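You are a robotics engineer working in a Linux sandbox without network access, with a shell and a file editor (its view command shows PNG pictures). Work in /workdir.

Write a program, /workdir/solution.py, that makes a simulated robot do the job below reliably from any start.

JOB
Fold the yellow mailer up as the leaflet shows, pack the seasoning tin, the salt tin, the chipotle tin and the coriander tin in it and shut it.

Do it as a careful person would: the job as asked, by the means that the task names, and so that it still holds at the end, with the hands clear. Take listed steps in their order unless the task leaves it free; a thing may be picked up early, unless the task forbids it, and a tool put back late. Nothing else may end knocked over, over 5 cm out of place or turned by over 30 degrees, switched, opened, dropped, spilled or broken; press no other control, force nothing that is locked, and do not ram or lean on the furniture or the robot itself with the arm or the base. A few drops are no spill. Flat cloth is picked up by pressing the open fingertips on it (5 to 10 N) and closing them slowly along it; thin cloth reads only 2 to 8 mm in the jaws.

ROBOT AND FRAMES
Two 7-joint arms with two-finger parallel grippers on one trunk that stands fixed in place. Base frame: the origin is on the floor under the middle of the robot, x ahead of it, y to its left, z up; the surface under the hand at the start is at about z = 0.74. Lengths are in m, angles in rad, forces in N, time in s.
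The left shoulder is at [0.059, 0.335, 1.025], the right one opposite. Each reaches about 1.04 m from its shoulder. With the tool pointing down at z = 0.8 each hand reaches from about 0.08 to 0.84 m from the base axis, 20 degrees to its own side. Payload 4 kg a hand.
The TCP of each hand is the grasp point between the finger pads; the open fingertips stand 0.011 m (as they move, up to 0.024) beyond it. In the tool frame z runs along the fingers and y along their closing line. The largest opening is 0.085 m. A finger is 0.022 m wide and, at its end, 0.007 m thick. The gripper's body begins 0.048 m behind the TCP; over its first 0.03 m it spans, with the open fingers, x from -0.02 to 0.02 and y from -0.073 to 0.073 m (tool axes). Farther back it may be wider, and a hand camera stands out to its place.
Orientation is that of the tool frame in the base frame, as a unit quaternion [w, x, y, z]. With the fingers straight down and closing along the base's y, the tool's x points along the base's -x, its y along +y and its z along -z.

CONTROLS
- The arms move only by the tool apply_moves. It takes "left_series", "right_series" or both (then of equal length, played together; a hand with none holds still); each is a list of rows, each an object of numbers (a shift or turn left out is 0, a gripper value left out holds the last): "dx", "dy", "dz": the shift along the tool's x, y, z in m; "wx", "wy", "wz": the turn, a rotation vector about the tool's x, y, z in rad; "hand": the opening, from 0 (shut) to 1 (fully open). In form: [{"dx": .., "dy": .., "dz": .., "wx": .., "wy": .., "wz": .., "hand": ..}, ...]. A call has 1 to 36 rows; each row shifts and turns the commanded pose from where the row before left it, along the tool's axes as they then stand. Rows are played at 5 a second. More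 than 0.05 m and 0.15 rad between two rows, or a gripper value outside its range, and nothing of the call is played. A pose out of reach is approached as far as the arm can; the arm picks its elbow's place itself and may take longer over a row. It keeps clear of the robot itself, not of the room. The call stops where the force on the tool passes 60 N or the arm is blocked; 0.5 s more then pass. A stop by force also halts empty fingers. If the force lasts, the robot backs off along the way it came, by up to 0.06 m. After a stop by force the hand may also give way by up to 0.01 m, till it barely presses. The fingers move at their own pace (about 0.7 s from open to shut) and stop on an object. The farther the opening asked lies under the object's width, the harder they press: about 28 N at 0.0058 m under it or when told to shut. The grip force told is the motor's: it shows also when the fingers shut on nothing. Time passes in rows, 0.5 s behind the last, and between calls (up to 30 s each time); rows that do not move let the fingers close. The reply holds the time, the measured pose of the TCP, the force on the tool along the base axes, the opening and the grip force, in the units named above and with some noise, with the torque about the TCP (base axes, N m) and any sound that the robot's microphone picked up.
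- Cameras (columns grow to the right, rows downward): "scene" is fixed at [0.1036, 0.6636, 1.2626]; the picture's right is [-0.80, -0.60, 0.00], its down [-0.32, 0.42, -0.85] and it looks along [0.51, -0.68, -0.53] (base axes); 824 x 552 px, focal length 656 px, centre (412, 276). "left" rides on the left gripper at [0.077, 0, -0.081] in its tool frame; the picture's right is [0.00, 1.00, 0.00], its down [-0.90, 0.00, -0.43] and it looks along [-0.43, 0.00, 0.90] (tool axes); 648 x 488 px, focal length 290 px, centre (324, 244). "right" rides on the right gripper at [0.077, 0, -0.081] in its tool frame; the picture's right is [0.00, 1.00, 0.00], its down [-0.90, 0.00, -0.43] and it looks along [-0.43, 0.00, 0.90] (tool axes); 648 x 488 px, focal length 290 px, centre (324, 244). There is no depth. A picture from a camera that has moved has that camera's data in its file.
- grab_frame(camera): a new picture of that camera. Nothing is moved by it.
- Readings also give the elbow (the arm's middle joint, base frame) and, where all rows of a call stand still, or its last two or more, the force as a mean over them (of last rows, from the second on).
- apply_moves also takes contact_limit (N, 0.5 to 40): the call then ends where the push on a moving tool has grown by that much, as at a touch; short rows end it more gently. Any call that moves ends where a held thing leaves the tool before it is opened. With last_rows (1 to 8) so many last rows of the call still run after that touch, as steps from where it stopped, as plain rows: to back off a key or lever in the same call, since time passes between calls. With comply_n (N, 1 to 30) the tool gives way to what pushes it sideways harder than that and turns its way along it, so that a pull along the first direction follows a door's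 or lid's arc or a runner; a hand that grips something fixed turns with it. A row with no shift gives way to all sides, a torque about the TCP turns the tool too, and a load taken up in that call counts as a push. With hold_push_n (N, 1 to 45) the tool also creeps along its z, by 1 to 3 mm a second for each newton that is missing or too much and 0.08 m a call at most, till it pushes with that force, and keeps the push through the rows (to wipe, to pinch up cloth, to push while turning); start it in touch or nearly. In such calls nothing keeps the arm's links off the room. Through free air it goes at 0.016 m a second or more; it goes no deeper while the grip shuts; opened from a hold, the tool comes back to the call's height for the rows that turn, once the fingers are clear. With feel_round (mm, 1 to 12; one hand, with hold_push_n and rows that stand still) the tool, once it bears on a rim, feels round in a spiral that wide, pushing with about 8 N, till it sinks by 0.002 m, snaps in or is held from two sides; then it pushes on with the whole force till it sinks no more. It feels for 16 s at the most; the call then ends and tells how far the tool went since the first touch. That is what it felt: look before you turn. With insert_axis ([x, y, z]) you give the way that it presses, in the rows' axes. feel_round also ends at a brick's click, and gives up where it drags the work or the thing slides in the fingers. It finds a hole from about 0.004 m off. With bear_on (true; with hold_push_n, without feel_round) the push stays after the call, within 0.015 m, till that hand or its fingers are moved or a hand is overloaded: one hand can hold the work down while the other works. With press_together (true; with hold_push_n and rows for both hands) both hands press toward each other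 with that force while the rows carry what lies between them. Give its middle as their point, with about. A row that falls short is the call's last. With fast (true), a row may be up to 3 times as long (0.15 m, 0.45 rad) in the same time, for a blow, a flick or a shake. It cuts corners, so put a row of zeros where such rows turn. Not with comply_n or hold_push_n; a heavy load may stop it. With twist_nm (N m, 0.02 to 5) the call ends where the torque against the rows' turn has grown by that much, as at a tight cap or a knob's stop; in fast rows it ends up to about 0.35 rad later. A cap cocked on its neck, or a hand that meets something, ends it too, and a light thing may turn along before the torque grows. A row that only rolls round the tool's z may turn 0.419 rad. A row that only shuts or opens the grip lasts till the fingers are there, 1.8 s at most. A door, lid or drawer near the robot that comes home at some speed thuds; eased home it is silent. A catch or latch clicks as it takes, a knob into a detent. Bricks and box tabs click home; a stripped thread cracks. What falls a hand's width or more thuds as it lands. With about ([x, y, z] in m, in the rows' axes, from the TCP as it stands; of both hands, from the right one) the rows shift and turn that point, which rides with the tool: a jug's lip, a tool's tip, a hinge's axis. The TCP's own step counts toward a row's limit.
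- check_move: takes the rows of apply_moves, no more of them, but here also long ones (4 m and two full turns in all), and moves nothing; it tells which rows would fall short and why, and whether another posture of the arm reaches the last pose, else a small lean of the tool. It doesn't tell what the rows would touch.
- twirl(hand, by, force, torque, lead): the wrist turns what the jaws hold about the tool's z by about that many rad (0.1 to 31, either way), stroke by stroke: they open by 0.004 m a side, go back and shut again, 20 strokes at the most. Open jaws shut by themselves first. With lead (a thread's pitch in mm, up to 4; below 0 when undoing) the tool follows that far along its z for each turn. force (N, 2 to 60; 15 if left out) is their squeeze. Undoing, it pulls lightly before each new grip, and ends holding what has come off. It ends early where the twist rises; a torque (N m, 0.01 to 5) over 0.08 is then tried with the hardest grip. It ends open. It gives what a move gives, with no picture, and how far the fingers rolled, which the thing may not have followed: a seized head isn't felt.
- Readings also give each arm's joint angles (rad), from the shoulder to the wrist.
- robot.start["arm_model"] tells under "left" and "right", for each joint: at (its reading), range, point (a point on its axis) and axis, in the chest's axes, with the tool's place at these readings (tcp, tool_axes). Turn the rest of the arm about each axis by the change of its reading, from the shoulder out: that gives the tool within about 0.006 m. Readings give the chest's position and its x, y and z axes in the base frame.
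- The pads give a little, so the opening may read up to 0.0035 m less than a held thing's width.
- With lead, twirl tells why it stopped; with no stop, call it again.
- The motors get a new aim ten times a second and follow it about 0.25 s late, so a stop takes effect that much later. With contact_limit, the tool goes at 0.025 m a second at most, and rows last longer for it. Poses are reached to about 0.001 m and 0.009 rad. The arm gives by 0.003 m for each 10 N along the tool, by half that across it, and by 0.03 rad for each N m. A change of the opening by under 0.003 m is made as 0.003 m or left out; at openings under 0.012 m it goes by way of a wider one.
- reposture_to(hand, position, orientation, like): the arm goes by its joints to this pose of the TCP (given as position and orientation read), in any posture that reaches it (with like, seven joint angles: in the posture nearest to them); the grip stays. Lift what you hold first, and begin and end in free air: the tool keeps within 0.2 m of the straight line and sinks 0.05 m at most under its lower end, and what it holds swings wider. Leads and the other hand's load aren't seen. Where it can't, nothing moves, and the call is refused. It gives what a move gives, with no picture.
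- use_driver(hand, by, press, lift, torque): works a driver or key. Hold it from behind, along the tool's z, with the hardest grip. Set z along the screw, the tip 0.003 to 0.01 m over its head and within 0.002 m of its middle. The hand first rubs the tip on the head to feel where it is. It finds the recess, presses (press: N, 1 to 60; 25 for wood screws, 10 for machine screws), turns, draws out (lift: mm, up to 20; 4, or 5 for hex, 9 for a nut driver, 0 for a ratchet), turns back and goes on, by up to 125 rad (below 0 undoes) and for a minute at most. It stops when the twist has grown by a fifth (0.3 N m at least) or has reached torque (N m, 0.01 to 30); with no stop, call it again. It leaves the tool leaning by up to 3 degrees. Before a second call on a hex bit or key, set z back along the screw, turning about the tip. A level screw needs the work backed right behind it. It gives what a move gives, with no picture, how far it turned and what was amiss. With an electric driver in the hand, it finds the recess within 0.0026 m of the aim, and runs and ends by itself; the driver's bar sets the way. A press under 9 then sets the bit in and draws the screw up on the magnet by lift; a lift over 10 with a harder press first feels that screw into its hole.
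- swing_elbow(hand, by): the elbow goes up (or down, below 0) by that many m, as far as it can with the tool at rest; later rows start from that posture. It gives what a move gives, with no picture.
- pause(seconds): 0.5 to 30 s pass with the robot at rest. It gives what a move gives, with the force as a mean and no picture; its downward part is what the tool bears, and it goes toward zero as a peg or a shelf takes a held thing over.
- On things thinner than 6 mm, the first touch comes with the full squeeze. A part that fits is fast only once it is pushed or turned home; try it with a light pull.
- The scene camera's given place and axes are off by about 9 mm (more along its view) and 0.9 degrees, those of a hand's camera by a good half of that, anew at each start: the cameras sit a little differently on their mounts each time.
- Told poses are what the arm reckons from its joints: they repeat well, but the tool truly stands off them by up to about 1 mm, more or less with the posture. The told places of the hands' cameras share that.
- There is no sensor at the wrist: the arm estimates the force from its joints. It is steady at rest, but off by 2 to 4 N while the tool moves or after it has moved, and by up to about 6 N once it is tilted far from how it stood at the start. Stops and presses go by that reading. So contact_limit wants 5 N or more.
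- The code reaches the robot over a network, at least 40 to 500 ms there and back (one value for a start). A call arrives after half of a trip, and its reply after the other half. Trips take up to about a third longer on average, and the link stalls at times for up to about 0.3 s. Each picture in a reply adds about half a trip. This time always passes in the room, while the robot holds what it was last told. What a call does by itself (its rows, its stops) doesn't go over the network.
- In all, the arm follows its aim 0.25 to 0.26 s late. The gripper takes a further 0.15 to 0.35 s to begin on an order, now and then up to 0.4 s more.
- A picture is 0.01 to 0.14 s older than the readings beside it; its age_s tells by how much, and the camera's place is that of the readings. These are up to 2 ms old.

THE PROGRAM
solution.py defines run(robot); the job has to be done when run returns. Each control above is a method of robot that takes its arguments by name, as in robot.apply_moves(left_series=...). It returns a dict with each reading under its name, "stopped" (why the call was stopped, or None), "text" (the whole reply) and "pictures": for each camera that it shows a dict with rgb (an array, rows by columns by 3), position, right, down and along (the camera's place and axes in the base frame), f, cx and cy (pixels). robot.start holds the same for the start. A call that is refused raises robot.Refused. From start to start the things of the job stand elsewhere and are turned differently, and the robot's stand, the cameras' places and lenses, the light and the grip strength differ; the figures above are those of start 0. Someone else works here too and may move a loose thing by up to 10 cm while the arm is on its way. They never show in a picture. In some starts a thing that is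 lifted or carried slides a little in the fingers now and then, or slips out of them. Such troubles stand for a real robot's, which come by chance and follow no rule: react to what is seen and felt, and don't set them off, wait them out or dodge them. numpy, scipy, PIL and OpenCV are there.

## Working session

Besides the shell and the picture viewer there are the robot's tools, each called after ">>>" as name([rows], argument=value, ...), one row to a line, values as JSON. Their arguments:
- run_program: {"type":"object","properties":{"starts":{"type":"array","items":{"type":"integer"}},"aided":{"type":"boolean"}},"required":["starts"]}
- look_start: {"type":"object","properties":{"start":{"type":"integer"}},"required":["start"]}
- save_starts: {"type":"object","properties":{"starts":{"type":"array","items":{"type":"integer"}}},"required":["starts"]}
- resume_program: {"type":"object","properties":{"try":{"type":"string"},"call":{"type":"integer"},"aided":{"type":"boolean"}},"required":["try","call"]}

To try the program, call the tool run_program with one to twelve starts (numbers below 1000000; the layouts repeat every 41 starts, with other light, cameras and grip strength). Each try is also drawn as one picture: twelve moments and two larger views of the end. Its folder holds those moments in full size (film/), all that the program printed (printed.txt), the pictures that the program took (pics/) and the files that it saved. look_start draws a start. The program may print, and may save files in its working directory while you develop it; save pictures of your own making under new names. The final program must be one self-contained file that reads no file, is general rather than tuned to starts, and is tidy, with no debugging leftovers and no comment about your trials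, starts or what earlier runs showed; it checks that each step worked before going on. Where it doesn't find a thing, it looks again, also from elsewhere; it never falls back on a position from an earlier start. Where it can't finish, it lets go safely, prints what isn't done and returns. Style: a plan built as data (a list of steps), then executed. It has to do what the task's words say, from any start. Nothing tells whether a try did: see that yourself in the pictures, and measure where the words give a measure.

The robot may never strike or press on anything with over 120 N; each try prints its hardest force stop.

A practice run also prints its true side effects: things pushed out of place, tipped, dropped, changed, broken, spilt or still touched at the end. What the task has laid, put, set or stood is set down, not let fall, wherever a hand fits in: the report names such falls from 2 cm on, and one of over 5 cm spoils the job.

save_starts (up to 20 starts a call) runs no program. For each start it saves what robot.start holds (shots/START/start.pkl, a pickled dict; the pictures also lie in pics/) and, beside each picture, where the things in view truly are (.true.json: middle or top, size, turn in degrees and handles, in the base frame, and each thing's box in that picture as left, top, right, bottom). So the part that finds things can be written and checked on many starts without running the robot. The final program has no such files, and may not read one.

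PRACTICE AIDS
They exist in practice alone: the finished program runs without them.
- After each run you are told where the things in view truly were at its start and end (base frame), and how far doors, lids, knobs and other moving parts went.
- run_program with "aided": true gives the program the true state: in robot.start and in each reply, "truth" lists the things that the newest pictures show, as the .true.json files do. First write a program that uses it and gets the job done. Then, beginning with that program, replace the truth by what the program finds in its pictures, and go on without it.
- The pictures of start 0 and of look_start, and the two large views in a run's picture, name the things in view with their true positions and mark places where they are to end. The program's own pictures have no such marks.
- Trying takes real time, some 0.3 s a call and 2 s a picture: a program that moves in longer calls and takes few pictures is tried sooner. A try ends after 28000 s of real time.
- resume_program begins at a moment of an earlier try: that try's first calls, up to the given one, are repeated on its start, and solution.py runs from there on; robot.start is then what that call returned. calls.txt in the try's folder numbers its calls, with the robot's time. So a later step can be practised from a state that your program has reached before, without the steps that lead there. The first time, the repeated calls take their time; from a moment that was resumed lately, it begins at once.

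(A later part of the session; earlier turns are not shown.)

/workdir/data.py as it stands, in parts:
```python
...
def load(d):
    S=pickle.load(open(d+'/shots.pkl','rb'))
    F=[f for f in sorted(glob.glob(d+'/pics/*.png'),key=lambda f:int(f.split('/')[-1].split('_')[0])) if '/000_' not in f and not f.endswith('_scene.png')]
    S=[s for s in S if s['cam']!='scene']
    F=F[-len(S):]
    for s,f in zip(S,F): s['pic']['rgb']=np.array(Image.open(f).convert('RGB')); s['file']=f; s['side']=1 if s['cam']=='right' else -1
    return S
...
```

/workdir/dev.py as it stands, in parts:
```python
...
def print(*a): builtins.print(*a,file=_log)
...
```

```bash
cd /workdir && cat src/f_fold.py; cat devrun.py; cat stub_full.py; cat vt.py
```

```text
# ---------------------------------------------------------------- folding

CREASE_TIME = 7


def lift_edge(job, side, hinge, outward, axes, radius, squeeze, top, brace=0):
    """Presses the side of the shut fingers against a flat panel's edge and takes it up by friction."""
    def at(angle, distance, height=-2):
        run, rise = distance * unit(angle)
        return Pose(vec(*hinge, height + rise) + (run + 6.5) * vec(*outward, 0), axes, 0)

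    job.go(side, [at(0, radius + 7, 100)])
    job.look(sides=[side])
    job.go(side, [at(0, radius + 7, 40), at(0, radius + 7, 7), at(0, radius + 7, 7)], 25)
    job.arms.adopt(side)
    job.go(side, [at(0, radius + 7)], 10)
    job.go(side, [at(0, radius - 4)], 3)
    felt = job.in_mailer(job.arms.measured(side)).tip - at(0, radius).tip
    pressed = radius + felt[:2] @ outward - squeeze
    job.together({side: [at(0, pressed)], -side: [shifted(job.aim(-side), *(brace * vec(*outward)))]}, 3)
    job.go(side, [at(angle, pressed) for angle in top * np.linspace(0, 1, 11)[1:] ** 1.4], 7)
    job.arms.wait(3)
    job.go(side, [at(top, radius + 20), at(0.55 * top, radius + 35)], 15)


def arc(at, start, end):
    return [at(angle) for angle in np.linspace(start, end, 2 + int(abs(end - start) / 12))]


def sweep(job, side, at, start, end, step=8):
    job.go(side, arc(at, start, end), step)


def overfold(job, side, at, start, top, end, seconds=CREASE_TIME):
    """Pushes a panel well past its place and keeps it there, so that it springs back to about a right angle."""
    sweep(job, side, at, start, top)
    if seconds:
        job.arms.wait(seconds)
    sweep(job, side, at, top, end, 12)


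def rod(angle):
    """The left fingers under the lid's wing, with the back wall at this angle."""
    return touch({"back": angle}, "left wing", -98, 190, tool(LEFT, 88, 8, 52), off=8)


def raise_back_wall(job):
    """Creases the back hinge by lifting the front of the blank, then gets under the lid and lifts that."""
    if job.angle("back") < 13:
        job.hold(LEFT, pose(LEFT, -15, 82, 0, 0, 0, 35), 19)
        lift_edge(job, RIGHT, (25, HALF_DEPTH), (0, -1), tool(RIGHT, 0, 90, 5), 161, 4, 50)
        job.go(RIGHT, [pose(RIGHT, 60, -150, 150, 0, 0, 20), pose(RIGHT, 60, -30, 150, 80, 10, 28),
                       pose(RIGHT, 60, -30, 60, 95, 10, 28)])
        job.together({RIGHT: [pose(RIGHT, 60, -30, 12, 95, 10, 28)], LEFT: [pose(LEFT, 60, 70, 110, 0, 0, 35)]}, 8)
        job.go(RIGHT, [pose(RIGHT, 60, -30, -10, 95, 10, 28)], 8)
        job.rest(LEFT)
        job.angles["back"] = 20
    else:
        job.hold(RIGHT, pose(RIGHT, 60, -30, 0, 95, 10, 28), 15)
    job.look({"back": (0, 70)}, [LEFT])
    if job.angle("back") < 13:
        raise Trouble("the front of the blank did not come up")
    entry = pose(LEFT, 150, 185, 14, 88, 8, 52)
    job.go(LEFT, [shifted(entry, z=110), entry])
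    job.go(LEFT, [pose(LEFT, 92, 188, 14, 88, 8, 52)], 10)
    overfold(job, LEFT, rod, 20, 102, 35, 3)
    job.draw_back(LEFT, 80)
    job.lift(RIGHT, 60)
    job.rest()
    job.angles["back"] = 52


def set_back_wall(job):
    """Leans the lid far forward over the floor while the other hand holds the flat side wall down."""
    def pushing(angle):
        x, y, off, azimuth, lean = (np.interp(angle, (98, 101, 104, 108, 114, 122, 130, 139), column) for column in (
            (98, 85, 75, 62, 55, 45, 35, 30), (190, 170, 140, 112, 97, 97, 97, 97), (8, 4, 1, 0, 0, 0, 0, 0),
            (8, 25, 25, 25, 25, 25, 25, 25), (52, 52, 52, 52, 52, 52, 42, 42)))
        return touch({"back": angle}, "back", -x, y, tool(LEFT, 88, azimuth, lean), off)

    job.hold(RIGHT, pose(RIGHT, 162, 0, 0, -180, 0, 16, 66), 18)
    start = job.angle("back") - 14
    job.go(LEFT, [shifted(drawn_back(rod(start), 90), z=40), drawn_back(rod(start), 60), rod(start)])
    sweep(job, LEFT, rod, start, 98, 12)
    job.go(LEFT, [pushing(angle) for angle in (101, 104, 108, 114, 122, 130, 139, 149, 158)], 8)
    job.arms.wait(CREASE_TIME)
    sweep(job, LEFT, lambda angle: touch({"back": angle}, "back", -30, 97, tool(LEFT, 88, 25, 42)), 158, 80, 12)
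    free = job.aim(LEFT)
    job.together({LEFT: [shifted(free, -60, 15, 60), shifted(free, -170, 15, 90)],
                  RIGHT: [shifted(job.aim(RIGHT), z=height) for height in (40, 100)]})
    job.rest()
    job.angles.update({"back": 87, **dict.fromkeys(both("back ear"), -20)})


def set_front_wall(job):
    def pushing(angle, lean=25, radius=45):
        return touch({"front": angle}, "front", -64, -HALF_DEPTH - radius, tool(RIGHT, -180, -30, lean))

    holder = pose(LEFT, 90, 19, 0, 88, -10, 38)
    job.hold(LEFT, holder, 24, [shifted(holder, -80, -14, 100), shifted(holder, -20, -4, 40), shifted(holder, z=25)])
    job.go(RIGHT, [pose(RIGHT, 140, -125, 150, -90), pose(RIGHT, 60, -135, 110, -180, 90, 5)])
    if job.angle("front") < 18:
        lift_edge(job, RIGHT, (-76, -HALF_DEPTH), (0, -1), tool(RIGHT, -180, 90, 5), 58, 7, 58, brace=3)
        job.angles["front"] = 28
        if job.measure(RIGHT, "front", 0, 70) < 15:
            raise Trouble("the front wall did not come up")
    job.go(RIGHT, [pushing(25, 0, 85), pushing(10, 25, 75)], 20)
    overfold(job, RIGHT, pushing, 11, 158, 70)
    job.together({RIGHT: [drawn_back(job.aim(RIGHT), 60), pose(RIGHT, 150, -120, 130, -90, 0, 10)],
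                  LEFT: [shifted(job.aim(LEFT), z=30), drawn_back(shifted(job.aim(LEFT), z=30), 130)]})
    job.rest()
    job.angles.update({"front": 88, **dict.fromkeys(both("front ear"), -20)})


def hold_floor(job, side, x=12, lean=17):
    p = pose(side, x, -8, 0, 85, -10, lean)
    job.hold(side, p, 20, [shifted(p, side * 130, -7, 120), shifted(p, z=100)])


def release_floor(job, side):
    job.lift(side, 125)
    job.go(side, [pose(side, 150, -15, 130, 82, 0, 20), rest_pose(side)])


def fold_ears(job, side, top=148):
    """Swings the two ears of one side in, each pushed low at its far end."""
    walls = {wall: min(91, job.angle(wall)) for wall in ("front", "back")}
    back, front = part("back ear", side), part("front ear", side)
    reach = lambda angle: side * np.interp(angle, (60, 140), (121, 124))

    def behind(angle):
        swing = np.interp(angle, (0, 60, 135), (10, 0, -25))
        return touch({**walls, back: angle}, back, reach(angle), 70, tool(side, 83 + 0.85 * min(swing, 0), swing, 51))

    def before(angle):
        axes = tool(side, 85, np.interp(angle, (0, 90), (-85, 0)), np.interp(angle, (0, 90), (15, 22)))
        return touch({**walls, front: angle}, front, reach(angle), -66, axes)

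    hold_floor(job, -side)
    if job.angle(back) < 62:
        job.go(side, [pose(side, 175, 70, 110, 83, 10, 35), pose(side, 155, 100, 35, 83, 15, 51),
                      pose(side, 120, 98, 20, 83, 10, 51)])
        overfold(job, side, behind, 0, top, 60)
        job.go(side, [pose(side, 140, 25, 30, 83, 0, 46), pose(side, 175, 0, 110, 83, 0, 25), rest_pose(side)])
    if job.angle(front) < 62:
        job.settle(side, ELBOW_WIDE)
        job.go(side, [pose(side, 160, -40, 100, 85, 0, 15), shifted(before(-55), z=70), before(-55)])
        overfold(job, side, before, -55, top, 60)
        job.draw_back(side, 70)
        job.rest(side)
    release_floor(job, -side)
    job.angles.update({back: 87, front: 87, **{wall: angle - 4 for wall, angle in walls.items()}})


def right_walls(job, side, top=96):
    """Folding the ears has pushed the front and back walls out; this sets them upright again."""
    behind = lambda angle: touch({"back": angle}, "back", side * 65, 100, tool(side, 87, 20, 55))
    before = lambda angle: touch({"front": angle}, "front", side * 45, -100, tool(side, 85, -60, 12))
    round_back = [pose(side, 195, 0, 110, 85, 0, 35), pose(side, 195, 60, 70, 87, 10, 55),
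                  pose(side, 160, 110, 65, 87, 20, 55)]
    hold_floor(job, -side, 25, 14)
    job.go(side, round_back + [behind(60)])
    overfold(job, side, behind, 60, top, 65, 3)
    job.go(side, round_back[::-1] + [pose(side, 160, -40, 120, 85, 0, 15), shifted(before(55), z=60), before(55)])
    overfold(job, side, before, 55, top, 60, 3)
    job.lift(side, 70)
    job.rest(side)
    release_floor(job, -side)
    job.angles.update(front=87, back=86)


def straddle(side, x, z, lean, gap):
    """Open fingers astride a side wall, the outer one's tip at (x, z)."""
    middle = vec(x, z) - gap / 2 * unit(-lean)
    return Pose(vec(side * middle[0], -10, middle[1]), rot_x(3) @ tool(side, 90, 0, lean), gap)


def hold_for_side(job, side):
    """Holds the mailer with the other hand: by the finished side wall, or else by the floor."""
    if -side not in job.rolled:
        return hold_floor(job, -side, 25, 14)
    job.go(-side, [straddle(-side, 98, 100, 0, 26)])
    job.check_unmoved(side)
    job.go(-side, [straddle(-side, 98, 100, 0, 26), straddle(-side, 98, 24, 0, 26)], 15)
    job.go(-side, [straddle(-side, 86.5, 24, 0, 3)])
    job.go(-side, [straddle(-side, 86.5, 18, 0, 3)], 3)


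def release_after_side(job, side):
    job.rest(side)
    if -side in job.rolled:
        job.set_gap(-side, 26)
    release_floor(job, -side)


def rolled_angles(side):
    return {part(name, side): angle for name, angle in (
        ("outer", 90), ("top", 83), ("inner", 97), ("front ear", 90), ("back ear", 90))}


def roll_side(job, side):
    """Raises an outer side wall, tips its inner wall over the ears and pinches it down until the tab is in."""
    outer, top, inner = (part(name, side) for name in ("outer", "top", "inner"))

    def pushing(outer_angle, top_angle, inner_angle, x):
        angles = {outer: outer_angle, top: top_angle, inner: inner_angle}
        return touch(angles, inner, side * x, -12, tool(side, 87, -8, 32))

    hold_for_side(job, side)
    if job.angle(outer) < 35:
        if job.angle(outer) + job.angle(top) + job.angle(inner) < 6:
            lift_edge(job, side, (side * 150, -8), (side, 0), tool(side, 85, 180, 5), 59.5, 5.5, 45)
            job.angles.update({inner: 10})
            if job.measure(side, inner, -10, 60) < 5:
                raise Trouble("the side wall did not come up")
        job.go(side, [shifted(pushing(0, 0, 25, 240), z=30), pushing(0, 0, 25, 240), pushing(0, 0, 7, 225)], 20)
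        job.go(side, [pushing(0, 0, 9, 205), *(pushing(angle, 5, 20, 200) for angle in (0, 10, 20, 35, 50)),
                      pushing(65, 6, 24, 192), pushing(80, 6, 24, 180), pushing(92, 6, 24, 172)], 12)
        job.go(side, [pushing(97, *knee) for knee in ((20, 25, 173), (40, 28, 177), (60, 35, 183), (75, 50, 190))], 6)
        job.arms.wait(5)
        job.draw_back(side, 70)
    entry = straddle(side, 130, 30, 30, FULL_GAP)
    job.go(side, [drawn_back(entry, 85)._replace(gap=job.aim(side).gap)])
    job.set_gap(side, FULL_GAP)
    job.go(side, [entry], 15)
    job.go(side, [straddle(side, *stage, FULL_GAP) for stage in ((115, 35, 35), (102, 40, 42), (90, 42, 48))], 10)
    for z, lean, gap in ((42, 45, 68), (42, 30, 56), (36, 18, 46), (26, 11, 35),
                         (16, 4, 31), (9, 0, 29), (10, 0, 22), (13, 0, 12)):
        job.go(side, [straddle(side, 90, z, lean, gap)] * 2, 8, ramp=True)
    job.go(side, [straddle(side, 87, 14, 0, 3)] * 2)
    job.arms.wait(3)
    pinched = job.arms.measured(side).gap < 11.5
    job.go(side, [straddle(side, 98, 14, 0, 28)] * 3, 8)
    job.lift(side, 100, 20)
    release_after_side(job, side)
    job.angles.update(rolled_angles(side))
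    job.look({outer: (0, 95)})
    if pinched and job.angle(outer) > 84:
        job.rolled.add(side)
        job.angles.update(rolled_angles(side))


def press_tabs_home(job):
    """Presses on the tops of the rolled side walls; if that was in vain, rights the other walls first."""
    if job.presses:
        right_walls(job, LEFT)
    job.presses += 1
    for side in SIDES:
        on_top = pose(side, 84, -4, 61, 85, 0, 6)
        job.go(side, [shifted(on_top, z=60)])
        job.check_unmoved(-side)
        job.go(side, [shifted(on_top, z=8)], 20)
        job.go(side, [shifted(on_top, z=-13)], 4)
        job.arms.wait(3)
        job.lift(side, 70, 20)
        job.rest(side)


# ---------------------------------------------------------------- packing

SLOTS = {"seasoning": (-25, 0), "chipotle": (25, 0), "salt": (-25, 1), "coriander": (25, 1)}
SLOT_Y = 3


def pack(job, name):
    grasp = take(job, name, True)
    if grasp is None:
        put_aside(job, name)
        grasp = take(job, name, True)
        if grasp is None:
            raise Trouble(f"the {name} tin can't be taken by its sides")
    side, (x, layer) = grasp.side, SLOTS[name]
    floor = BOARD + layer * TIN_HEIGHT
    axes = rot_x(PACKING_LEAN) @ tool(side, 90)
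    slot = Pose(vec(x, SLOT_Y - PACKING_LEAN / 6, floor + grasp.pose.tip[2]), axes, grasp.pose.gap)
    beside = Pose(vec(side * 200, 0, 40), rot_x(PACKING_LEAN) @ tool(side, 80), slot.gap)
    try:
        job.go(side, [beside], 30)
        job.look(sides=[-side])
        if holding(job, grasp):
            job.go(side, [shifted(beside, z=50), slot._replace(tip=vec(*slot.tip[:2], 90))], 25)
            set_down(job, grasp, job.in_world(slot))
    except Trouble:
        if holding(job, grasp):
            job.lift(side, 90, 20)
            stand_aside(job, name, grasp)
        raise
    del job.tins[name]
    above = job.shots([side])
    job.go(side, [job.aim(side)._replace(tip=vec(side * 160, -10, 140))])
    if find_tin(above, name, place_points(job.place, slot.tip), (30, 20), floor + TIN_HEIGHT) is not None:
        job.packed.add(name)
    job.rest(side)


# ---------------------------------------------------------------- the lid

FLAP_SET = 52


def upright_lid(job):
    return {name: job.angle(name) for name in ("back", "lid")}


def bend_flap(job, top=110):
    """Bends the tuck flap only so far that its spring, against the front wall, will keep the lid shut."""
    def gripping(gap):
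        return Pose(spot(upright_lid(job), "lid", -62, 165), tool(LEFT, 0, 0, 75), gap)

    def pushing(angle):
        axes = tool(RIGHT, 85, -90, np.interp(angle, (0, 90), (-10, 8)))
        return touch({**upright_lid(job), "flap": angle}, "flap", 5, 249, axes)

    job.go(LEFT, [pose(LEFT, 220, 0, 150, 45, 0, 45, 30), drawn_back(gripping(30), 95)])
    job.check_unmoved(RIGHT)
    job.go(LEFT, [drawn_back(gripping(30), 95), gripping(30)], 15)
    job.go(LEFT, [gripping(0)])
    start = job.angle("flap") - 25
    first, aloft = pushing(start), pose(RIGHT, 170, 0, 240, 80, 0, 10)
    job.go(RIGHT, [aloft, first._replace(tip=vec(40, first.tip[1], 240)), first])
    overfold(job, RIGHT, pushing, start, top, 45, 0)
    job.go(RIGHT, [job.aim(RIGHT)._replace(tip=vec(*job.aim(RIGHT).tip[:2], 240)), aloft])
    job.set_gap(LEFT, 30)
    job.draw_back(LEFT, 110)
    job.rest()
    job.angles["flap"] = FLAP_SET


def bend_wing(job, side, top=172, dwell_rows=9):
    """Lays a wing flat against the lid while the other hand presses on the lid's top edge.
    The time spent there sets the crease, so it is counted in the rows of a single call."""
    wing, beside = part("wing", side), pose(side, 220, 20, 150, -95, 0, 40)

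    def pressing(height):
        return Pose(spot(upright_lid(job), "lid", side * 5, 208.9) + vec(0, -3, height), tool(-side, 85, 0, 15), 0)

    def pushing(angle):
        axes = tool(side, -95, np.interp(angle, (0, 90, 170), (10, 0, -4)), 72)
        return touch({**upright_lid(job), wing: angle}, wing, side * 112, 151, axes)

    job.go(-side, [pose(-side, 150, 20, 215, 82, 0, 20), pressing(50)])
    job.check_unmoved(side)
    job.go(-side, [pressing(25), pressing(8)])
    job.go(-side, [pressing(-8)], 4)
    start = job.angle(wing) - 25
    job.go(side, [beside, drawn_back(pushing(start), 80), pushing(start)])
    if job.arms.measured(-side).tip[2] < pressing(-5).tip[2]:
        raise Trouble("the holding fingers slipped off the lid")
    sweep(job, side, pushing, start, 115)
    job.go(side, arc(pushing, 115, top) + [pushing(top)] * dwell_rows + arc(pushing, top, 115)[1:], 10)
    sweep(job, side, pushing, 115, 55, 12)
    job.together({side: [drawn_back(job.aim(side), 80), beside],
                  -side: [pressing(55), pose(-side, 150, 20, 215, 82, 0, 20)]})
    job.rest()
    job.angles[wing] = 94


def lid_tilt(job):
    return job.angle("back") + job.angle("lid") - 90


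def measure_lid(job):
    """The flap stands out in front of a lid that has come up again, and is held in under one that is down."""
    job.look({"lid": (0, 92)})
    shots = job.shots()
    options = [{**job.angles, "lid": lid, "flap": flap}
               for flap, lids in ((FLAP_SET, span(45, 45, 2.5)), (90, span(75, 15, 2.5))) for lid in lids]
    job.angles = min(options, key=lambda angles: outline_misfit(shots, job.place, angles) - angles["lid"])


def shut_lid(job):
    """Brings the lid down between two fingers, the front one tucking the flap in behind the front wall."""
    def between(front, z, gap, lean=0):
        y, z = vec(front, z) + gap / 2 * unit(lean)
        return pose(RIGHT, -25, y, z, 0, -90, lean, gap)

    def tucking(lid, flap, gap):
        angles = {"back": job.angle("back"), "lid": lid + 90 - job.angle("back"), "flap": flap}
        _, y, z = spot(angles, "flap", 0, 239) - BOARD / 2 * fold(angles)["flap"][0][:, 2]
        return between(y, z - 1.5, gap)

    def backstop(off):
        return touch(upright_lid(job), "back", -28, 81, tool(LEFT, 87, 25, 55), off)

    round_back = [pose(LEFT, 195, 0, 110, 85, 0, 35), pose(LEFT, 195, 70, 70, 87, 10, 55),
                  shifted(backstop(25), -60, 10, 30), backstop(15)]
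    job.look()
    job.go(LEFT, round_back)
    job.go(LEFT, [backstop(0.5)], 5)
    tilt = lid_tilt(job)
    tucked = tilt > 62 and job.angle("flap") > 75
    first = between(-66, 85, 75) if tucked else tucking(tilt, job.angle("flap"), 56)
    job.go(RIGHT, [pose(RIGHT, 120, 0, 240, 45, 0, 0, first.gap), shifted(first, z=45), shifted(first, z=15)])
    if not tucked:
        way = ((2, 80, 56), (10, 85, 56), (20, 85, 54), (30, 85, 50), (38, 88, 45), (44, 97, 45), (49, 106, 46))
        job.go(RIGHT, [tucking(max(lid, min(tilt, 49)), flap, gap) for lid, flap, gap in way], 4, ramp=True)
        for stage in ((-36, 91, 45, 4), (-36, 82, 45, 8), (-36, 72, 46, 13), (-39, 67, 49, 13), (-52, 72, 61, 2)):
            job.go(RIGHT, [between(*stage)] * 2, 4, ramp=True)
    for stage in ((-60, 70, 69), (-66, 66, 75), (-66, 60, 75), (-66, 53, 75)):
        job.go(RIGHT, [between(*stage)] * 2, 4, ramp=True)
    job.arms.wait(CREASE_TIME + 3)
    job.lift(RIGHT, 15, 4)
    job.lift(RIGHT, 140)
    job.rest(RIGHT)
    job.go(LEFT, round_back[:0:-1] + [pose(LEFT, 195, 20, 70, 87, 10, 55)])
    job.arms.wait(5)
    job.angles.update(lid=90, flap=90)
    measure_lid(job)
    job.go(LEFT, round_back[:1])
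    job.rest(LEFT)
"""dev: runs final.py with logging against the truth; state saved after every step for resuming"""
import sys, time, pickle, glob, os, traceback
import final as F, numpy as np
from final import *
from rec import *
np.set_printoptions(precision=1,suppress=True,linewidth=200)
AB=lambda n:''.join(w[0] for w in n.split()).upper() if ' ' in n else n[:2]
def tru(r):
    m=r.T.get('mailer')
    return (vec(-m['centre'][1]*1000,m['centre'][0]*1000,wrap(m['yaw']+90)) if m else None),{NM[n]:t['now'] for n,t in r.T.items() if 'now' in t},(m or {}).get('tilt')
Arms.force=lambda self,side: BASE_TO_WORLD @ vec(*self.reply[f"{NAME[side]}_force"])
JF=open('joints.txt','w',buffering=1)
def main(robot,state=None,until=None,plan=None):
    r=Rec(robot); job=Job(r)
    if 'left_position' not in robot.start: raise SystemExit
    if state:
        job.__dict__.update(pickle.load(open(state,'rb')));
        job.arms.clicks=job.__dict__.pop('clicks',0)
        r.n=int(state.split('_')[-1][:-4])
        for s in SIDES: job.arms.aim[s]=job.arms.aim[s]._replace(gap=round(job.arms.aim[s].gap))
    look=Job.look; t0=time.time()
    def lk(self,scans=(),sides=SIDES):
        prior=(self.place.copy(),dict(self.angles),set()); n0=len(r.shots); seen={}
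        try:
            mv=look(self,scans,sides)
            if mv>25: log('  MOVED',round(mv))
            return mv
        finally:
            for s in r.shots[n0:]:
                s.update(prior=prior,scans=dict(scans),group=n0,wood=self.wood,errors=self.mount_errors,result=(self.place,self.angles)); seen.update({NM[n]:t['now'] for n,t in s['truth'].items() if 'now' in t})
            pickle.dump(r.shots,open('shots.pkl','wb'))
            p,a,tilt=tru(r)
            if p is not None:
                e=self.place-p; e[2]=wrap(e[2])
                log(f'  look#{r.n}',p,('ERR'+str(e)) if (abs(e)>[1.6,1.6,1.1]).any() else '',f'tilt{tilt}' if tilt else '',' '.join(f'{AB(n)}={v:.0f}'+(f'({self.angle(n):.0f})' if abs(v-self.angle(n))>3 else '') for n,v in sorted(seen.items()) if abs(v-self.angle(n))>3 or n in dict(scans) or abs(v-last.get(n,0))>4)); last.update(seen)
            else: log(f'  look#{r.n}',self.place,' '.join(f'{AB(n)}={v:.0f}' for n,v in sorted(self.angles.items()) if n in dict(scans) or abs(v-last.get(n,0))>4)); last.update(self.angles)
    last={}; Job.look=lk
    ft=F.find_tin
    def find(shots,name,around,reach,height=18):
        x=ft(shots,name,around,reach,height); t=r.T.get(name+' tin')
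        if t:
            p=vec(-t['centre'][1]*1000,t['centre'][0]*1000,t['yaw']+90)
            if x is None or np.linalg.norm(x[:2]-p[:2])>2.5 or t['tilt'] or height>18: log(f'  tin#{r.n}',name,x,'true',p,t['centre'][2],t['tilt'])
        elif x is None: log(f'  tin#{r.n}',name,None)
        return x
    F.find_tin=find
    ml=F.measure_lid
    def mlid(job):
        n0=len(r.shots); ml(job); sh=job.shots()
        log('  lid merits',job.angle('lid'),job.angle('flap'),[(l,f,round(outline_misfit(sh,job.place,{**job.angles,'lid':l,'flap':f}))) for l,f in((52.5,52),(80,90),(85,90),(87.5,90),(90,90),(90,52))])
    F.measure_lid=mlid
    call=Arms.call; ext={}
    def cl(self,c,**kw):
        x=call(self,c,**kw)
        if c=='check_move' and 'short' in x['text']: log('   check:',x['text'][:200])
        if c in('apply_moves','reposture_to','swing_elbow'):
            builtins.print(r.n,c[:3],*[f"{NAME[s][0]} tip {self.measured(s).tip.round()} q {np.array(x[NAME[s]+'_joint angles'])} el {to_world(x[NAME[s]+'_elbow']).round()} F {self.force(s).round()}" for s in SIDES],file=JF)
            for s in SIDES:
                q=np.array(x[NAME[s]+'_joint angles']); f=np.linalg.norm(x[NAME[s]+'_force']); ext['F'+NAME[s][0]]=max(ext.get('F'+NAME[s][0],0),round(f))
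                for j,l in enumerate([2.8,2.05,2.8,2.4,2.5,1.9,2.9]):
                    if abs(q[j])>l: k=f'{NAME[s][0]}q{j+1}'; ext[k]=max(ext.get(k,0),round(abs(q[j]),2))
                el=to_world(x[NAME[s]+'_elbow'])
                if el[0]>610: ext['elX']=max(ext.get('elX',0),round(el[0]))
                if np.hypot(*el[:2])<190: ext['mast']=min(ext.get('mast',999),round(np.hypot(*el[:2])))
                if q[2]>0.3: ext[NAME[s][0]+'q3+']=max(ext.get(NAME[s][0]+'q3+',0),round(q[2],2))
        return x
    Arms.call=cl; F.print=log
    for step in plan or make_plan():
        if until and until in step.name: break
        ok=carry_out(job,step)
        if ext or not ok: log(f'#{r.n} t={job.arms.reply["time"]:.0f} {time.time()-t0:.0f}s',step.name,'ok' if ok else 'FAILED',' '.join(f'{k}={v}' for k,v in ext.items()),(job.table.edge,job.table.back) if 'find' in step.name and ok else '')
        ext.clear()
        if not ok and step.essential: break
        pickle.dump({'clicks':job.arms.clicks,**{k:v for k,v in job.__dict__.items() if k!='arms'}},open(f'state_{r.n}.pkl','wb'))
    return job
import sys; sys.path.insert(0,'/workdir')
from devrun import main
def run(robot): main(robot)
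import sys,pickle,glob,numpy as np,cv2
from final import *
import data
def job_of(d):
    f=sorted(glob.glob(d+'/state_*.pkl'),key=lambda f:int(f.split('_')[-1][:-4]))[0]; return pickle.load(open(f,'rb'))
_c={}
def shot(d,n):
    if d not in _c: _c[d]=(data.load(d),job_of(d))
    S,J=_c[d]; s=[s for s in S if s['n']==n][0]
    return s,Shot(s['pic'],s['side'],J['wood'][s['side']],J['mount_errors'][s['side']])
if __name__=='__main__':
    rows=[]
    for d,n in (('runs/058_start0',312),('runs/058_start1',23),('runs/058_start8',400)):
        s,sh=shot(d,n); m=np.dstack([sh.lids['seasoning']*255,sh.label*255,sh.hidden*120]).astype(np.uint8)
        rows.append(np.vstack([s['pic']['rgb'],m]))
    cv2.imwrite('pics/m.png',cv2.resize(np.hstack(rows),None,fx=.7,fy=.7)[...,::-1])
```

```bash
cd /workdir && ls runs | tail -8; cat data.py; for d in runs/069* runs/070* runs/071*; do echo $d; grep -h DROP $d/log.txt; python3 -c "
import data,sys
S=data.load('$d'); print([(s['n'],s['side']) for s in S])"; done
```

```text
068_start41
068_start42
068_start46
068_start49
068_start54
069_start18
070_start18
071_start18
import pickle,glob,numpy as np,json
from PIL import Image
def load(d):
    S=pickle.load(open(d+'/shots.pkl','rb'))
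    F=[f for f in sorted(glob.glob(d+'/pics/*.png'),key=lambda f:int(f.split('/')[-1].split('_')[0])) if '/000_' not in f and not f.endswith('_scene.png')]
    S=[s for s in S if s['cam']!='scene']
    F=F[-len(S):]
    for s,f in zip(S,F): s['pic']['rgb']=np.array(Image.open(f).convert('RGB')); s['file']=f; s['side']=1 if s['cam']=='right' else -1
    return S
def fine_place(T):
    """mailer place from truth, refined by the parts' pivots"""
    m=T['mailer']; X,Y,yaw=-m['centre'][1]*1000,m['centre'][0]*1000,m['yaw']+90
    return np.array([X,Y,(yaw+180)%360-180])
runs/069_start18
DROP salt 115 [-118.    22.8    9. ] 10.0 180
DROP coriander 100 [239.3  -2.5   9. ] 143.0 0
[(372, -1), (374, -1), (381, -1), (384, 1), (385, -1), (388, 1), (390, 1), (398, 1), (404, 1), (405, -1), (406, 1), (407, -1)]
runs/070_start18
DROP salt 88 [-57.3   5.6  19. ] 184.0 88
DROP coriander 75 [21.2 16.9 30. ] 183.0 0
[(372, -1), (374, -1), (381, -1), (384, 1), (385, -1), (388, 1), (390, 1), (397, 1), (403, 1), (404, -1), (405, 1), (406, -1)]
runs/071_start18
DROP salt 62 [-61.5   6.9  12. ] 2.0 180
DROP coriander 45 [18.6  6.9 30. ] 182.0 0
[(372, -1), (374, -1), (381, -1), (384, 1), (385, -1), (388, 1), (390, 1), (397, 1), (403, 1), (404, -1), (405, 1), (406, -1)]
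```

```bash
cd /workdir && python3 -c "
import data,numpy as np,cv2
rows=[]
for d,ns in (('069',(381,384,385)),('070',(381,384,385)),('071',(381,384,385))):
    S={s['n']:s for s in data.load('runs/%s_start18'%d)}
    rows.append(np.hstack([S[n]['pic']['rgb'] for n in ns]))
cv2.imwrite('pics/m.png',cv2.resize(np.vstack(rows),None,fx=.8,fy=.8,interpolation=cv2.INTER_AREA)[...,::-1])"
```

```text
(no output)
```

View /workdir/pics/m.png

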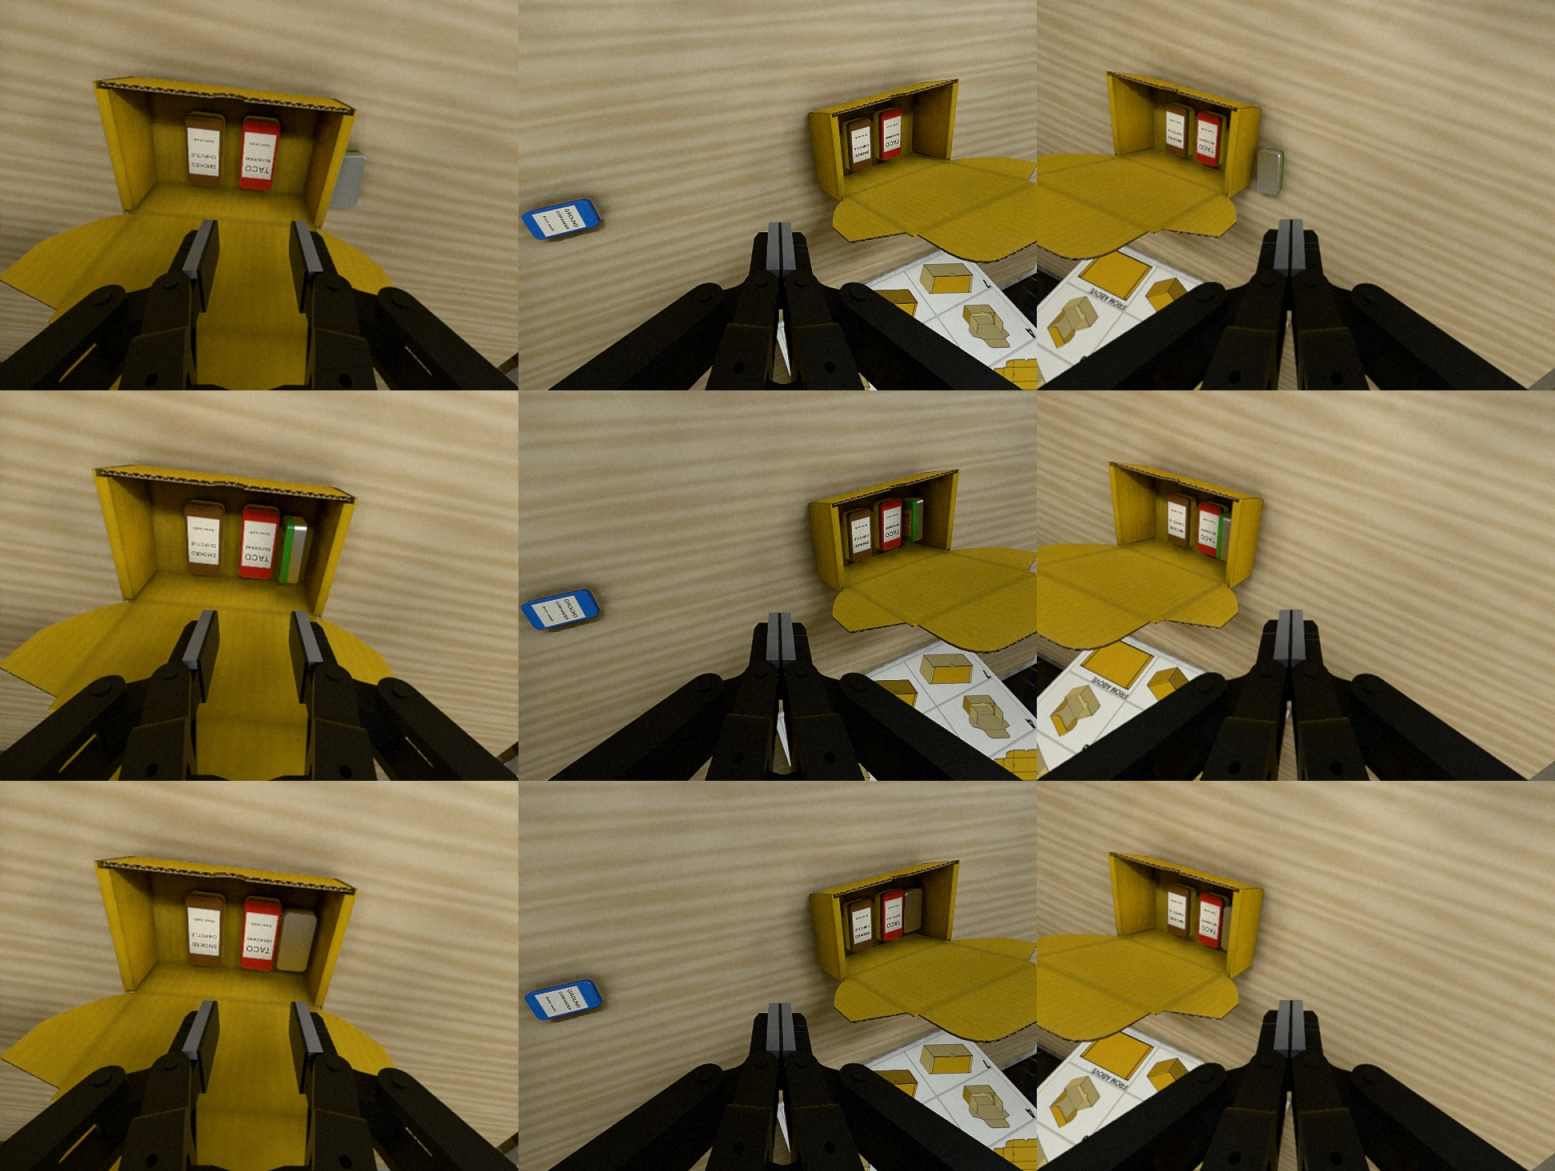

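```bash
cd /workdir && ls runs/069_start18; grep -l MOVED runs/05[5-9]*/log.txt runs/06*/log.txt | while read f; do echo $f $(grep -B1 MOVED $f | cut -c1-70 | tr '\n' '|'); done; echo; cat rec.py; grep -h "held thing" runs/05[5-9]*/log.txt runs/06*/log.txt | wc -l; cat S L
```

```text
calls.txt
film
film.png
joints.txt
log.txt
pics
printed.txt
shots.pkl
solution.py
state_407.pkl
runs/063_start11/log.txt look#108 [ 24. 347. 49.] | MOVED 54|
runs/063_start16/log.txt look#86 [ 7. 431. 127.] | MOVED 116|--| look#95 [ 32. 421. 99.] | MOVED 139|--| look#104 [ 39. 417. 76.] | MOVED 133|--| look#113 [ 36. 408. 49.] | MOVED 88|--| look#122 [ 22. 389. 25.] | MOVED 36|
runs/063_start3/log.txt look#65 [-33. 460. -72.] | MOVED 87|--| look#74 [-22. 449. -37.] | MOVED 40|
runs/063_start7/log.txt look#80 [ -30. 526. -121.] | MOVED 110|--| look#89 [-37. 520. -91.] | MOVED 120|--| look#98 [-37. 510. -63.] | MOVED 91|--| look#107 [-19. 492. -28.] | MOVED 33|
runs/067_start2/log.txt J L NOTES.md S __pycache__ an.py build.sh data.py dev.py devrun.py ed.py el.py el2.py el3.py el4.py fake.py final.py final_v1.py final_v2.py g2.py geo.py ik.py jj.py kit.py model.py mont.py par.json pics rec.py runs shots solution.py src st1.py st2.py st3.py start0 stub_full.py summ.py t1.py t2.py vl.py vm.py vs.py vt.py wl.py wl2.py xp.py #482 stopped in row 6 (right hand): the held thing left the too| MOVED 57|
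runs/068_start18/log.txt pack the salt tin: the mailer is not seen as it should be| MOVED 126|
runs/068_start19/log.txt look#41 [ 17. 494. 29.] ERR[ 0. -1.7 -0.2] | MOVED 29|
runs/068_start25/log.txt look#41 [ -27. 549. -138.] | MOVED 111|--| look#50 [ -38. 537. -106.] | MOVED 141|--| look#59 [-42. 531. -82.] | MOVED 133|--| look#68 [-38. 517. -56.] | MOVED 95|--| look#77 [-23. 498. -27.] | MOVED 38|
runs/068_start46/log.txt look#65 [ 17. 524. 133.] | MOVED 104|--| look#74 [ 36. 522. 101.] | MOVED 132|--| look#83 [ 40. 517. 75.] | MOVED 130|--| look#92 [ 34. 504. 47.] ERR[1.1 1.7 0.3] | MOVED 77|--| look#101 [ 19. 484. 22.] | MOVED 29|
runs/068_start49/log.txt look#65 [ -4. 581. -153.] | MOVED 86|--| look#74 [ -31. 578. -115.] | MOVED 122|--| look#83 [-39. 571. -88.] | MOVED 134|--| look#92 [-38. 565. -62.] | MOVED 112|--| look#101 [-25. 550. -32.] | MOVED 40|
runs/068_start54/log.txt look#56 [ 62. 526. 45.] | MOVED 51|

"""dev: records every picture with the truth, logs calls"""
import pickle, builtins, numpy as np
_log=open('log.txt' if '/workdir'!=__import__('os').getcwd() else '/tmp/log.txt','w',buffering=1)
def log(*a): builtins.print(*a,file=_log)
NM={'front wall':'front','back wall':'back','tuck flap':'flap','lid':'lid'}
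for a in ('left','right'):
    for c,d in (('front ear','front ear'),('back ear','back ear'),('outer wall','outer'),('wall top','top'),('inner wall','inner'),('lid wing','wing')): NM[f'{a} {c}']=f'{a} {d}'
class Rec:
    def __init__(s,r): s.r=r; s.start=r.start; s.Refused=r.Refused; s.n=0; s.T={}; s.label=''; s.shots=[]; s.take(r.start)
    def take(s,x):
        s.fresh={t['name'].replace('yellow mailer ','').replace('yellow ',''):t for t in x.get('truth',[]) or []}
        s.T.update(s.fresh)
    def __getattr__(s,n):
        f=getattr(s.r,n)
        def g(**kw):
            try: x=f(**kw)
            except s.Refused as e: log('   REFUSED',n,str(e)[:200]); raise
            s.n+=1
            for l in x['text'].split('\n'):
                if any(k in l for k in('heard','stopped in','out of reach','leant')): log(f'   *** #{s.n}',l[:170])
            if n=='grab_frame':
                s.take(x); p=dict(x['pictures'][kw['camera']]); p.pop('rgb')
                s.shots.append(dict(n=s.n,cam=kw['camera'],pic=p,truth=s.fresh,label=s.label,reply={k:v for k,v in x.items() if k not in('pictures','truth')}))
                pickle.dump(s.shots,open('shots.pkl','wb'))
            return x
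        return g
96
#!/bin/bash
# short summary of logs
cd /workdir; for d in runs/${1}*; do echo "== $d"; grep -v 'as much as was asked\|held thing left' $d/log.txt | awk '/look#/{ if (match($0,/ERR\[[^]]*\]/)) { s=substr($0,RSTART+4,RLENGTH-5); n=split(s,a," "); m=0; for(i=1;i<=n;i++){v=a[i]<0?-a[i]:a[i]; if(v>m)m=v}; if(m>3) print }; if (/tilt/) print; next } /tin#/{ if (/None/|| $NF!=0) print; next } /heard: click/{next} /^#/{ if (/FAILED|elX=6[3-9]|mast|q3\+|q4|q5|q6|F[rl]=([5-9][0-9])/ && !/find the blank/ && !/front wall upright ok Fr=[12][0-9] Fl=5[0-3] *$/) print; next } {print}' ; done | sed 's/; the commanded.*//; s/np.float64//g; s/\. / /g; s/\.\]/]/g; s/  */ /g' | cut -c1-190
#!/bin/bash
# L [run prefix] : compact logs ; L -v = all looks
cd /workdir; v=0; [ "$1" = -v ] && v=1 && shift
p=${1:-$(ls runs | sort | tail -1 | cut -d_ -f1)}
for d in runs/${p}*; do echo "== $d"; if [ $v = 1 ]; then cat $d/log.txt; else awk '!(/look#/ && !/=|ERR|tilt/)' $d/log.txt | grep -v 'as much as was asked\|held thing left'; fi | sed 's/; the commanded.*//; s/np.float64//g; s/\. / /g; s/\.\]/]/g; s/  */ /g' | cut -c1-170; done
```

```bash
cd /workdir && cat model.py | head -80
```

```text
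"""dev: geometry of blank and hand, clearance checks (mm, deg, mailer frame)"""
import numpy as np
from scipy.spatial import cKDTree
from scipy.spatial.transform import Rotation as Ro
V=lambda *a:np.array(a,float)
def rot(v): return Ro.from_rotvec(v).as_matrix()
Rx=lambda d:rot([np.radians(d),0,0])
Ry=lambda d:rot([0,np.radians(d),0])
Rz=lambda d:rot([0,0,np.radians(d)])
D=np.diag([-1.,1,-1])
def rect(x0,x1,y0,y1): return [(x0,y0),(x1,y0),(x1,y1),(x0,y1)]
PAN={'floor':(None,None,None,rect(-88.3,88.3,-51.4,51.4)),
 'front':('floor',(0,-51.4),(0,-1),rect(-85,85,-109.5,-51.4)),
 'back':('floor',(0,51.4),(0,1),rect(-85,85,51.4,109.2)),
 'lid':('back',(0,109.2),(0,1),rect(-77.2,77.2,109.2,208.9)),
 'flap':('lid',(0,208.9),(0,1),[(-73,208.9),(73,208.9),(73,245),(68,256),(58,260),(-58,260),(-68,256),(-73,245)])}
for s,n in ((1,'R'),(-1,'L')):
    m=lambda P:[(s*x,y) for x,y in P]
    ear=[(84.9,54),(128,54),(132,58),(132,92),(107,106),(84.9,106)]
    PAN['bear'+n]=('back',(s*84.9,0),(s,0),m(ear))
    PAN['fear'+n]=('front',(s*84.9,0),(s,0),m([(x,-y) for x,y in ear]))
    PAN['wing'+n]=('lid',(s*77.2,0),(s,0),m([(77.2,112),(89,115),(101,122),(111,131),(119,141),(125,153),(125,178),(92,201),(77.2,204)]))
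    PAN['outer'+n]=('floor',(s*88.3,0),(s,0),m(rect(88.3,146.3,-52.5,52.5)))
    PAN['top'+n]=('outer'+n,(s*146.3,0),(s,0),m(rect(146.3,153.2,-49,49)))
    PAN['inner'+n]=('top'+n,(s*153.2,0),(s,0),m([(153.2,-49),(209.5,-46),(209.5,46),(153.2,49)]))
def frames(ang):
    T={}
    for n,(par,h,o,_) in PAN.items():
        if par is None: T[n]=ang.get('base',(np.eye(3),np.zeros(3))); continue
        R=rot(np.radians(ang.get(n,0))*V(o[1],-o[0],0)); p=V(*h,1.4)
        R0,t0=T[par]; T[n]=(R0@R,t0+R0@(p-R@p))
    return T
def tipz(gap):
    y=37-(85.4-gap)/2
    return 11+np.sqrt(57.5**2-y*y)-44
def _box(x0,x1,y0,y1,s0,s1,d=3):
    g=[np.linspace(a,b,max(2,int(abs(b-a)/d)+1)) for a,b in ((x0,x1),(y0,y1),(s0,s1))]
    P=np.stack(np.meshgrid(*g),-1).reshape(-1,3)
    k=np.isclose(P[:,0],x0)|np.isclose(P[:,0],x1)|np.isclose(P[:,1],y0)|np.isclose(P[:,1],y1)|np.isclose(P[:,2],s0)|np.isclose(P[:,2],s1)
    return P[k]
def _cyl(r,s0,s1,d=6):
    a,s=np.meshgrid(np.arange(0,2*np.pi,d/r),np.arange(s0,s1+1,d))
    return np.c_[r*np.cos(a.ravel()),r*np.sin(a.ravel()),s.ravel()]
_H={}
def hand(gap):
    """points by part, tool axes, origin at the fingertips' middle"""
    gap=round(gap)
    if gap in _H: return _H[gap]
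    t=tipz(gap); g=gap/2; H={}
    two=lambda P:np.r_[P,P*[1,-1,1]]
    H['tip']=two(_box(-11,11,g,g+6.5,0,8,1.5))
    H['fing']=two(_box(-11,11,g,g+12,8,40,2))
    out=max(60,min(73,g+45))
    L=[]
    for s in np.arange(42,t+63,3):
        y=np.interp(s,[42,t+62 if gap<40 else t+40],[g+28,out]); x=np.interp(s-t,[13,37,70],[13,14,18])
        L.append(_box(-x,x,max(g,y-30),y,s,s+.1))
    H['link']=two(np.vstack(L))
    H['palm']=np.r_[_box(-18,18,-38,38,t+48,t+62,4),_box(-20,20,-out,out,t+62,t+80,4)]
    H['body']=np.r_[_cyl(40,t+85,t+130),_cyl(47,t+130,t+330,8)]
    H['box']=_box(-53,-28,-20,20,t+74,t+120,4)
    H['cam']=np.r_[_box(58,95,-22,22,t+75,t+112,4),_box(35,80,-47,47,t+140,t+190,6),_box(35,70,-10,10,t+100,t+125,5)]
    _H[gap]={k:v*[1,1,-1] for k,v in H.items()}
    return _H[gap]
def polydist(P,poly):
    A=np.array(poly,float); B=np.roll(A,-1,0); E=B-A
    d=P[:,None]-A; t=np.clip((d*E).sum(-1)/(E*E).sum(-1),0,1)
    dist=np.linalg.norm(d-t[...,None]*E,axis=-1).min(1)
    c=E[:,0]*d[...,1]-E[:,1]*d[...,0]
    return np.where((c>=0).all(1)|(c<=0).all(1),0,dist)
def clear(ang,hands,lim=8,cx=470):
    """hands: side -> (tip,R,gap); returns {what: distance} for all under lim"""
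    T=frames(ang); out={}; W={}
    for s,(p,R,g) in hands.items():
        n='R' if s>0 else 'L'; W[s]={k:v@R.T+p for k,v in hand(g).items()}
        for k,P in W[s].items():
            if k not in('tip',) and P[:,2].min()<lim: out[f'{n}.{k}/table']=P[:,2].min()
            for pn,(Rp,tp) in T.items():
                Q=(P-tp)@Rp; dz=np.abs(Q[:,2]-1.4); m=dz<lim+1.4
                if m.any():
./J run a b [q] = joints log lines. Run 061 (6 starts, 27min): all reach lid; 3/6 flap went outside (front finger retreats too early), lid check false-positive
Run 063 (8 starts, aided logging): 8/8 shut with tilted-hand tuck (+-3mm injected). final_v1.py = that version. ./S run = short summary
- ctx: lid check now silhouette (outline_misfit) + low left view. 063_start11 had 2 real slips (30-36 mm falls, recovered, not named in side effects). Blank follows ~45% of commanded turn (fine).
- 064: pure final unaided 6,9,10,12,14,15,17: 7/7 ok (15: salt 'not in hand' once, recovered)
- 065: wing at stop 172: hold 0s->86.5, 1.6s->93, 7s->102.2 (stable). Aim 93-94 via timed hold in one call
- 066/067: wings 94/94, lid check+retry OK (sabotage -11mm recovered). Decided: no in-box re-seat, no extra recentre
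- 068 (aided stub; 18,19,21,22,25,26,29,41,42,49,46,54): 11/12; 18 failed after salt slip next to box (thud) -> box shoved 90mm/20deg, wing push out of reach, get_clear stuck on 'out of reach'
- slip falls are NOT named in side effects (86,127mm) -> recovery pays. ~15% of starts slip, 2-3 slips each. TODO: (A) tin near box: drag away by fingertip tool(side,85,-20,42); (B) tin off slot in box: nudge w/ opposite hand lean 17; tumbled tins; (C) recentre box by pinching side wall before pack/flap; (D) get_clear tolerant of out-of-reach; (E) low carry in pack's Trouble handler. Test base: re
```

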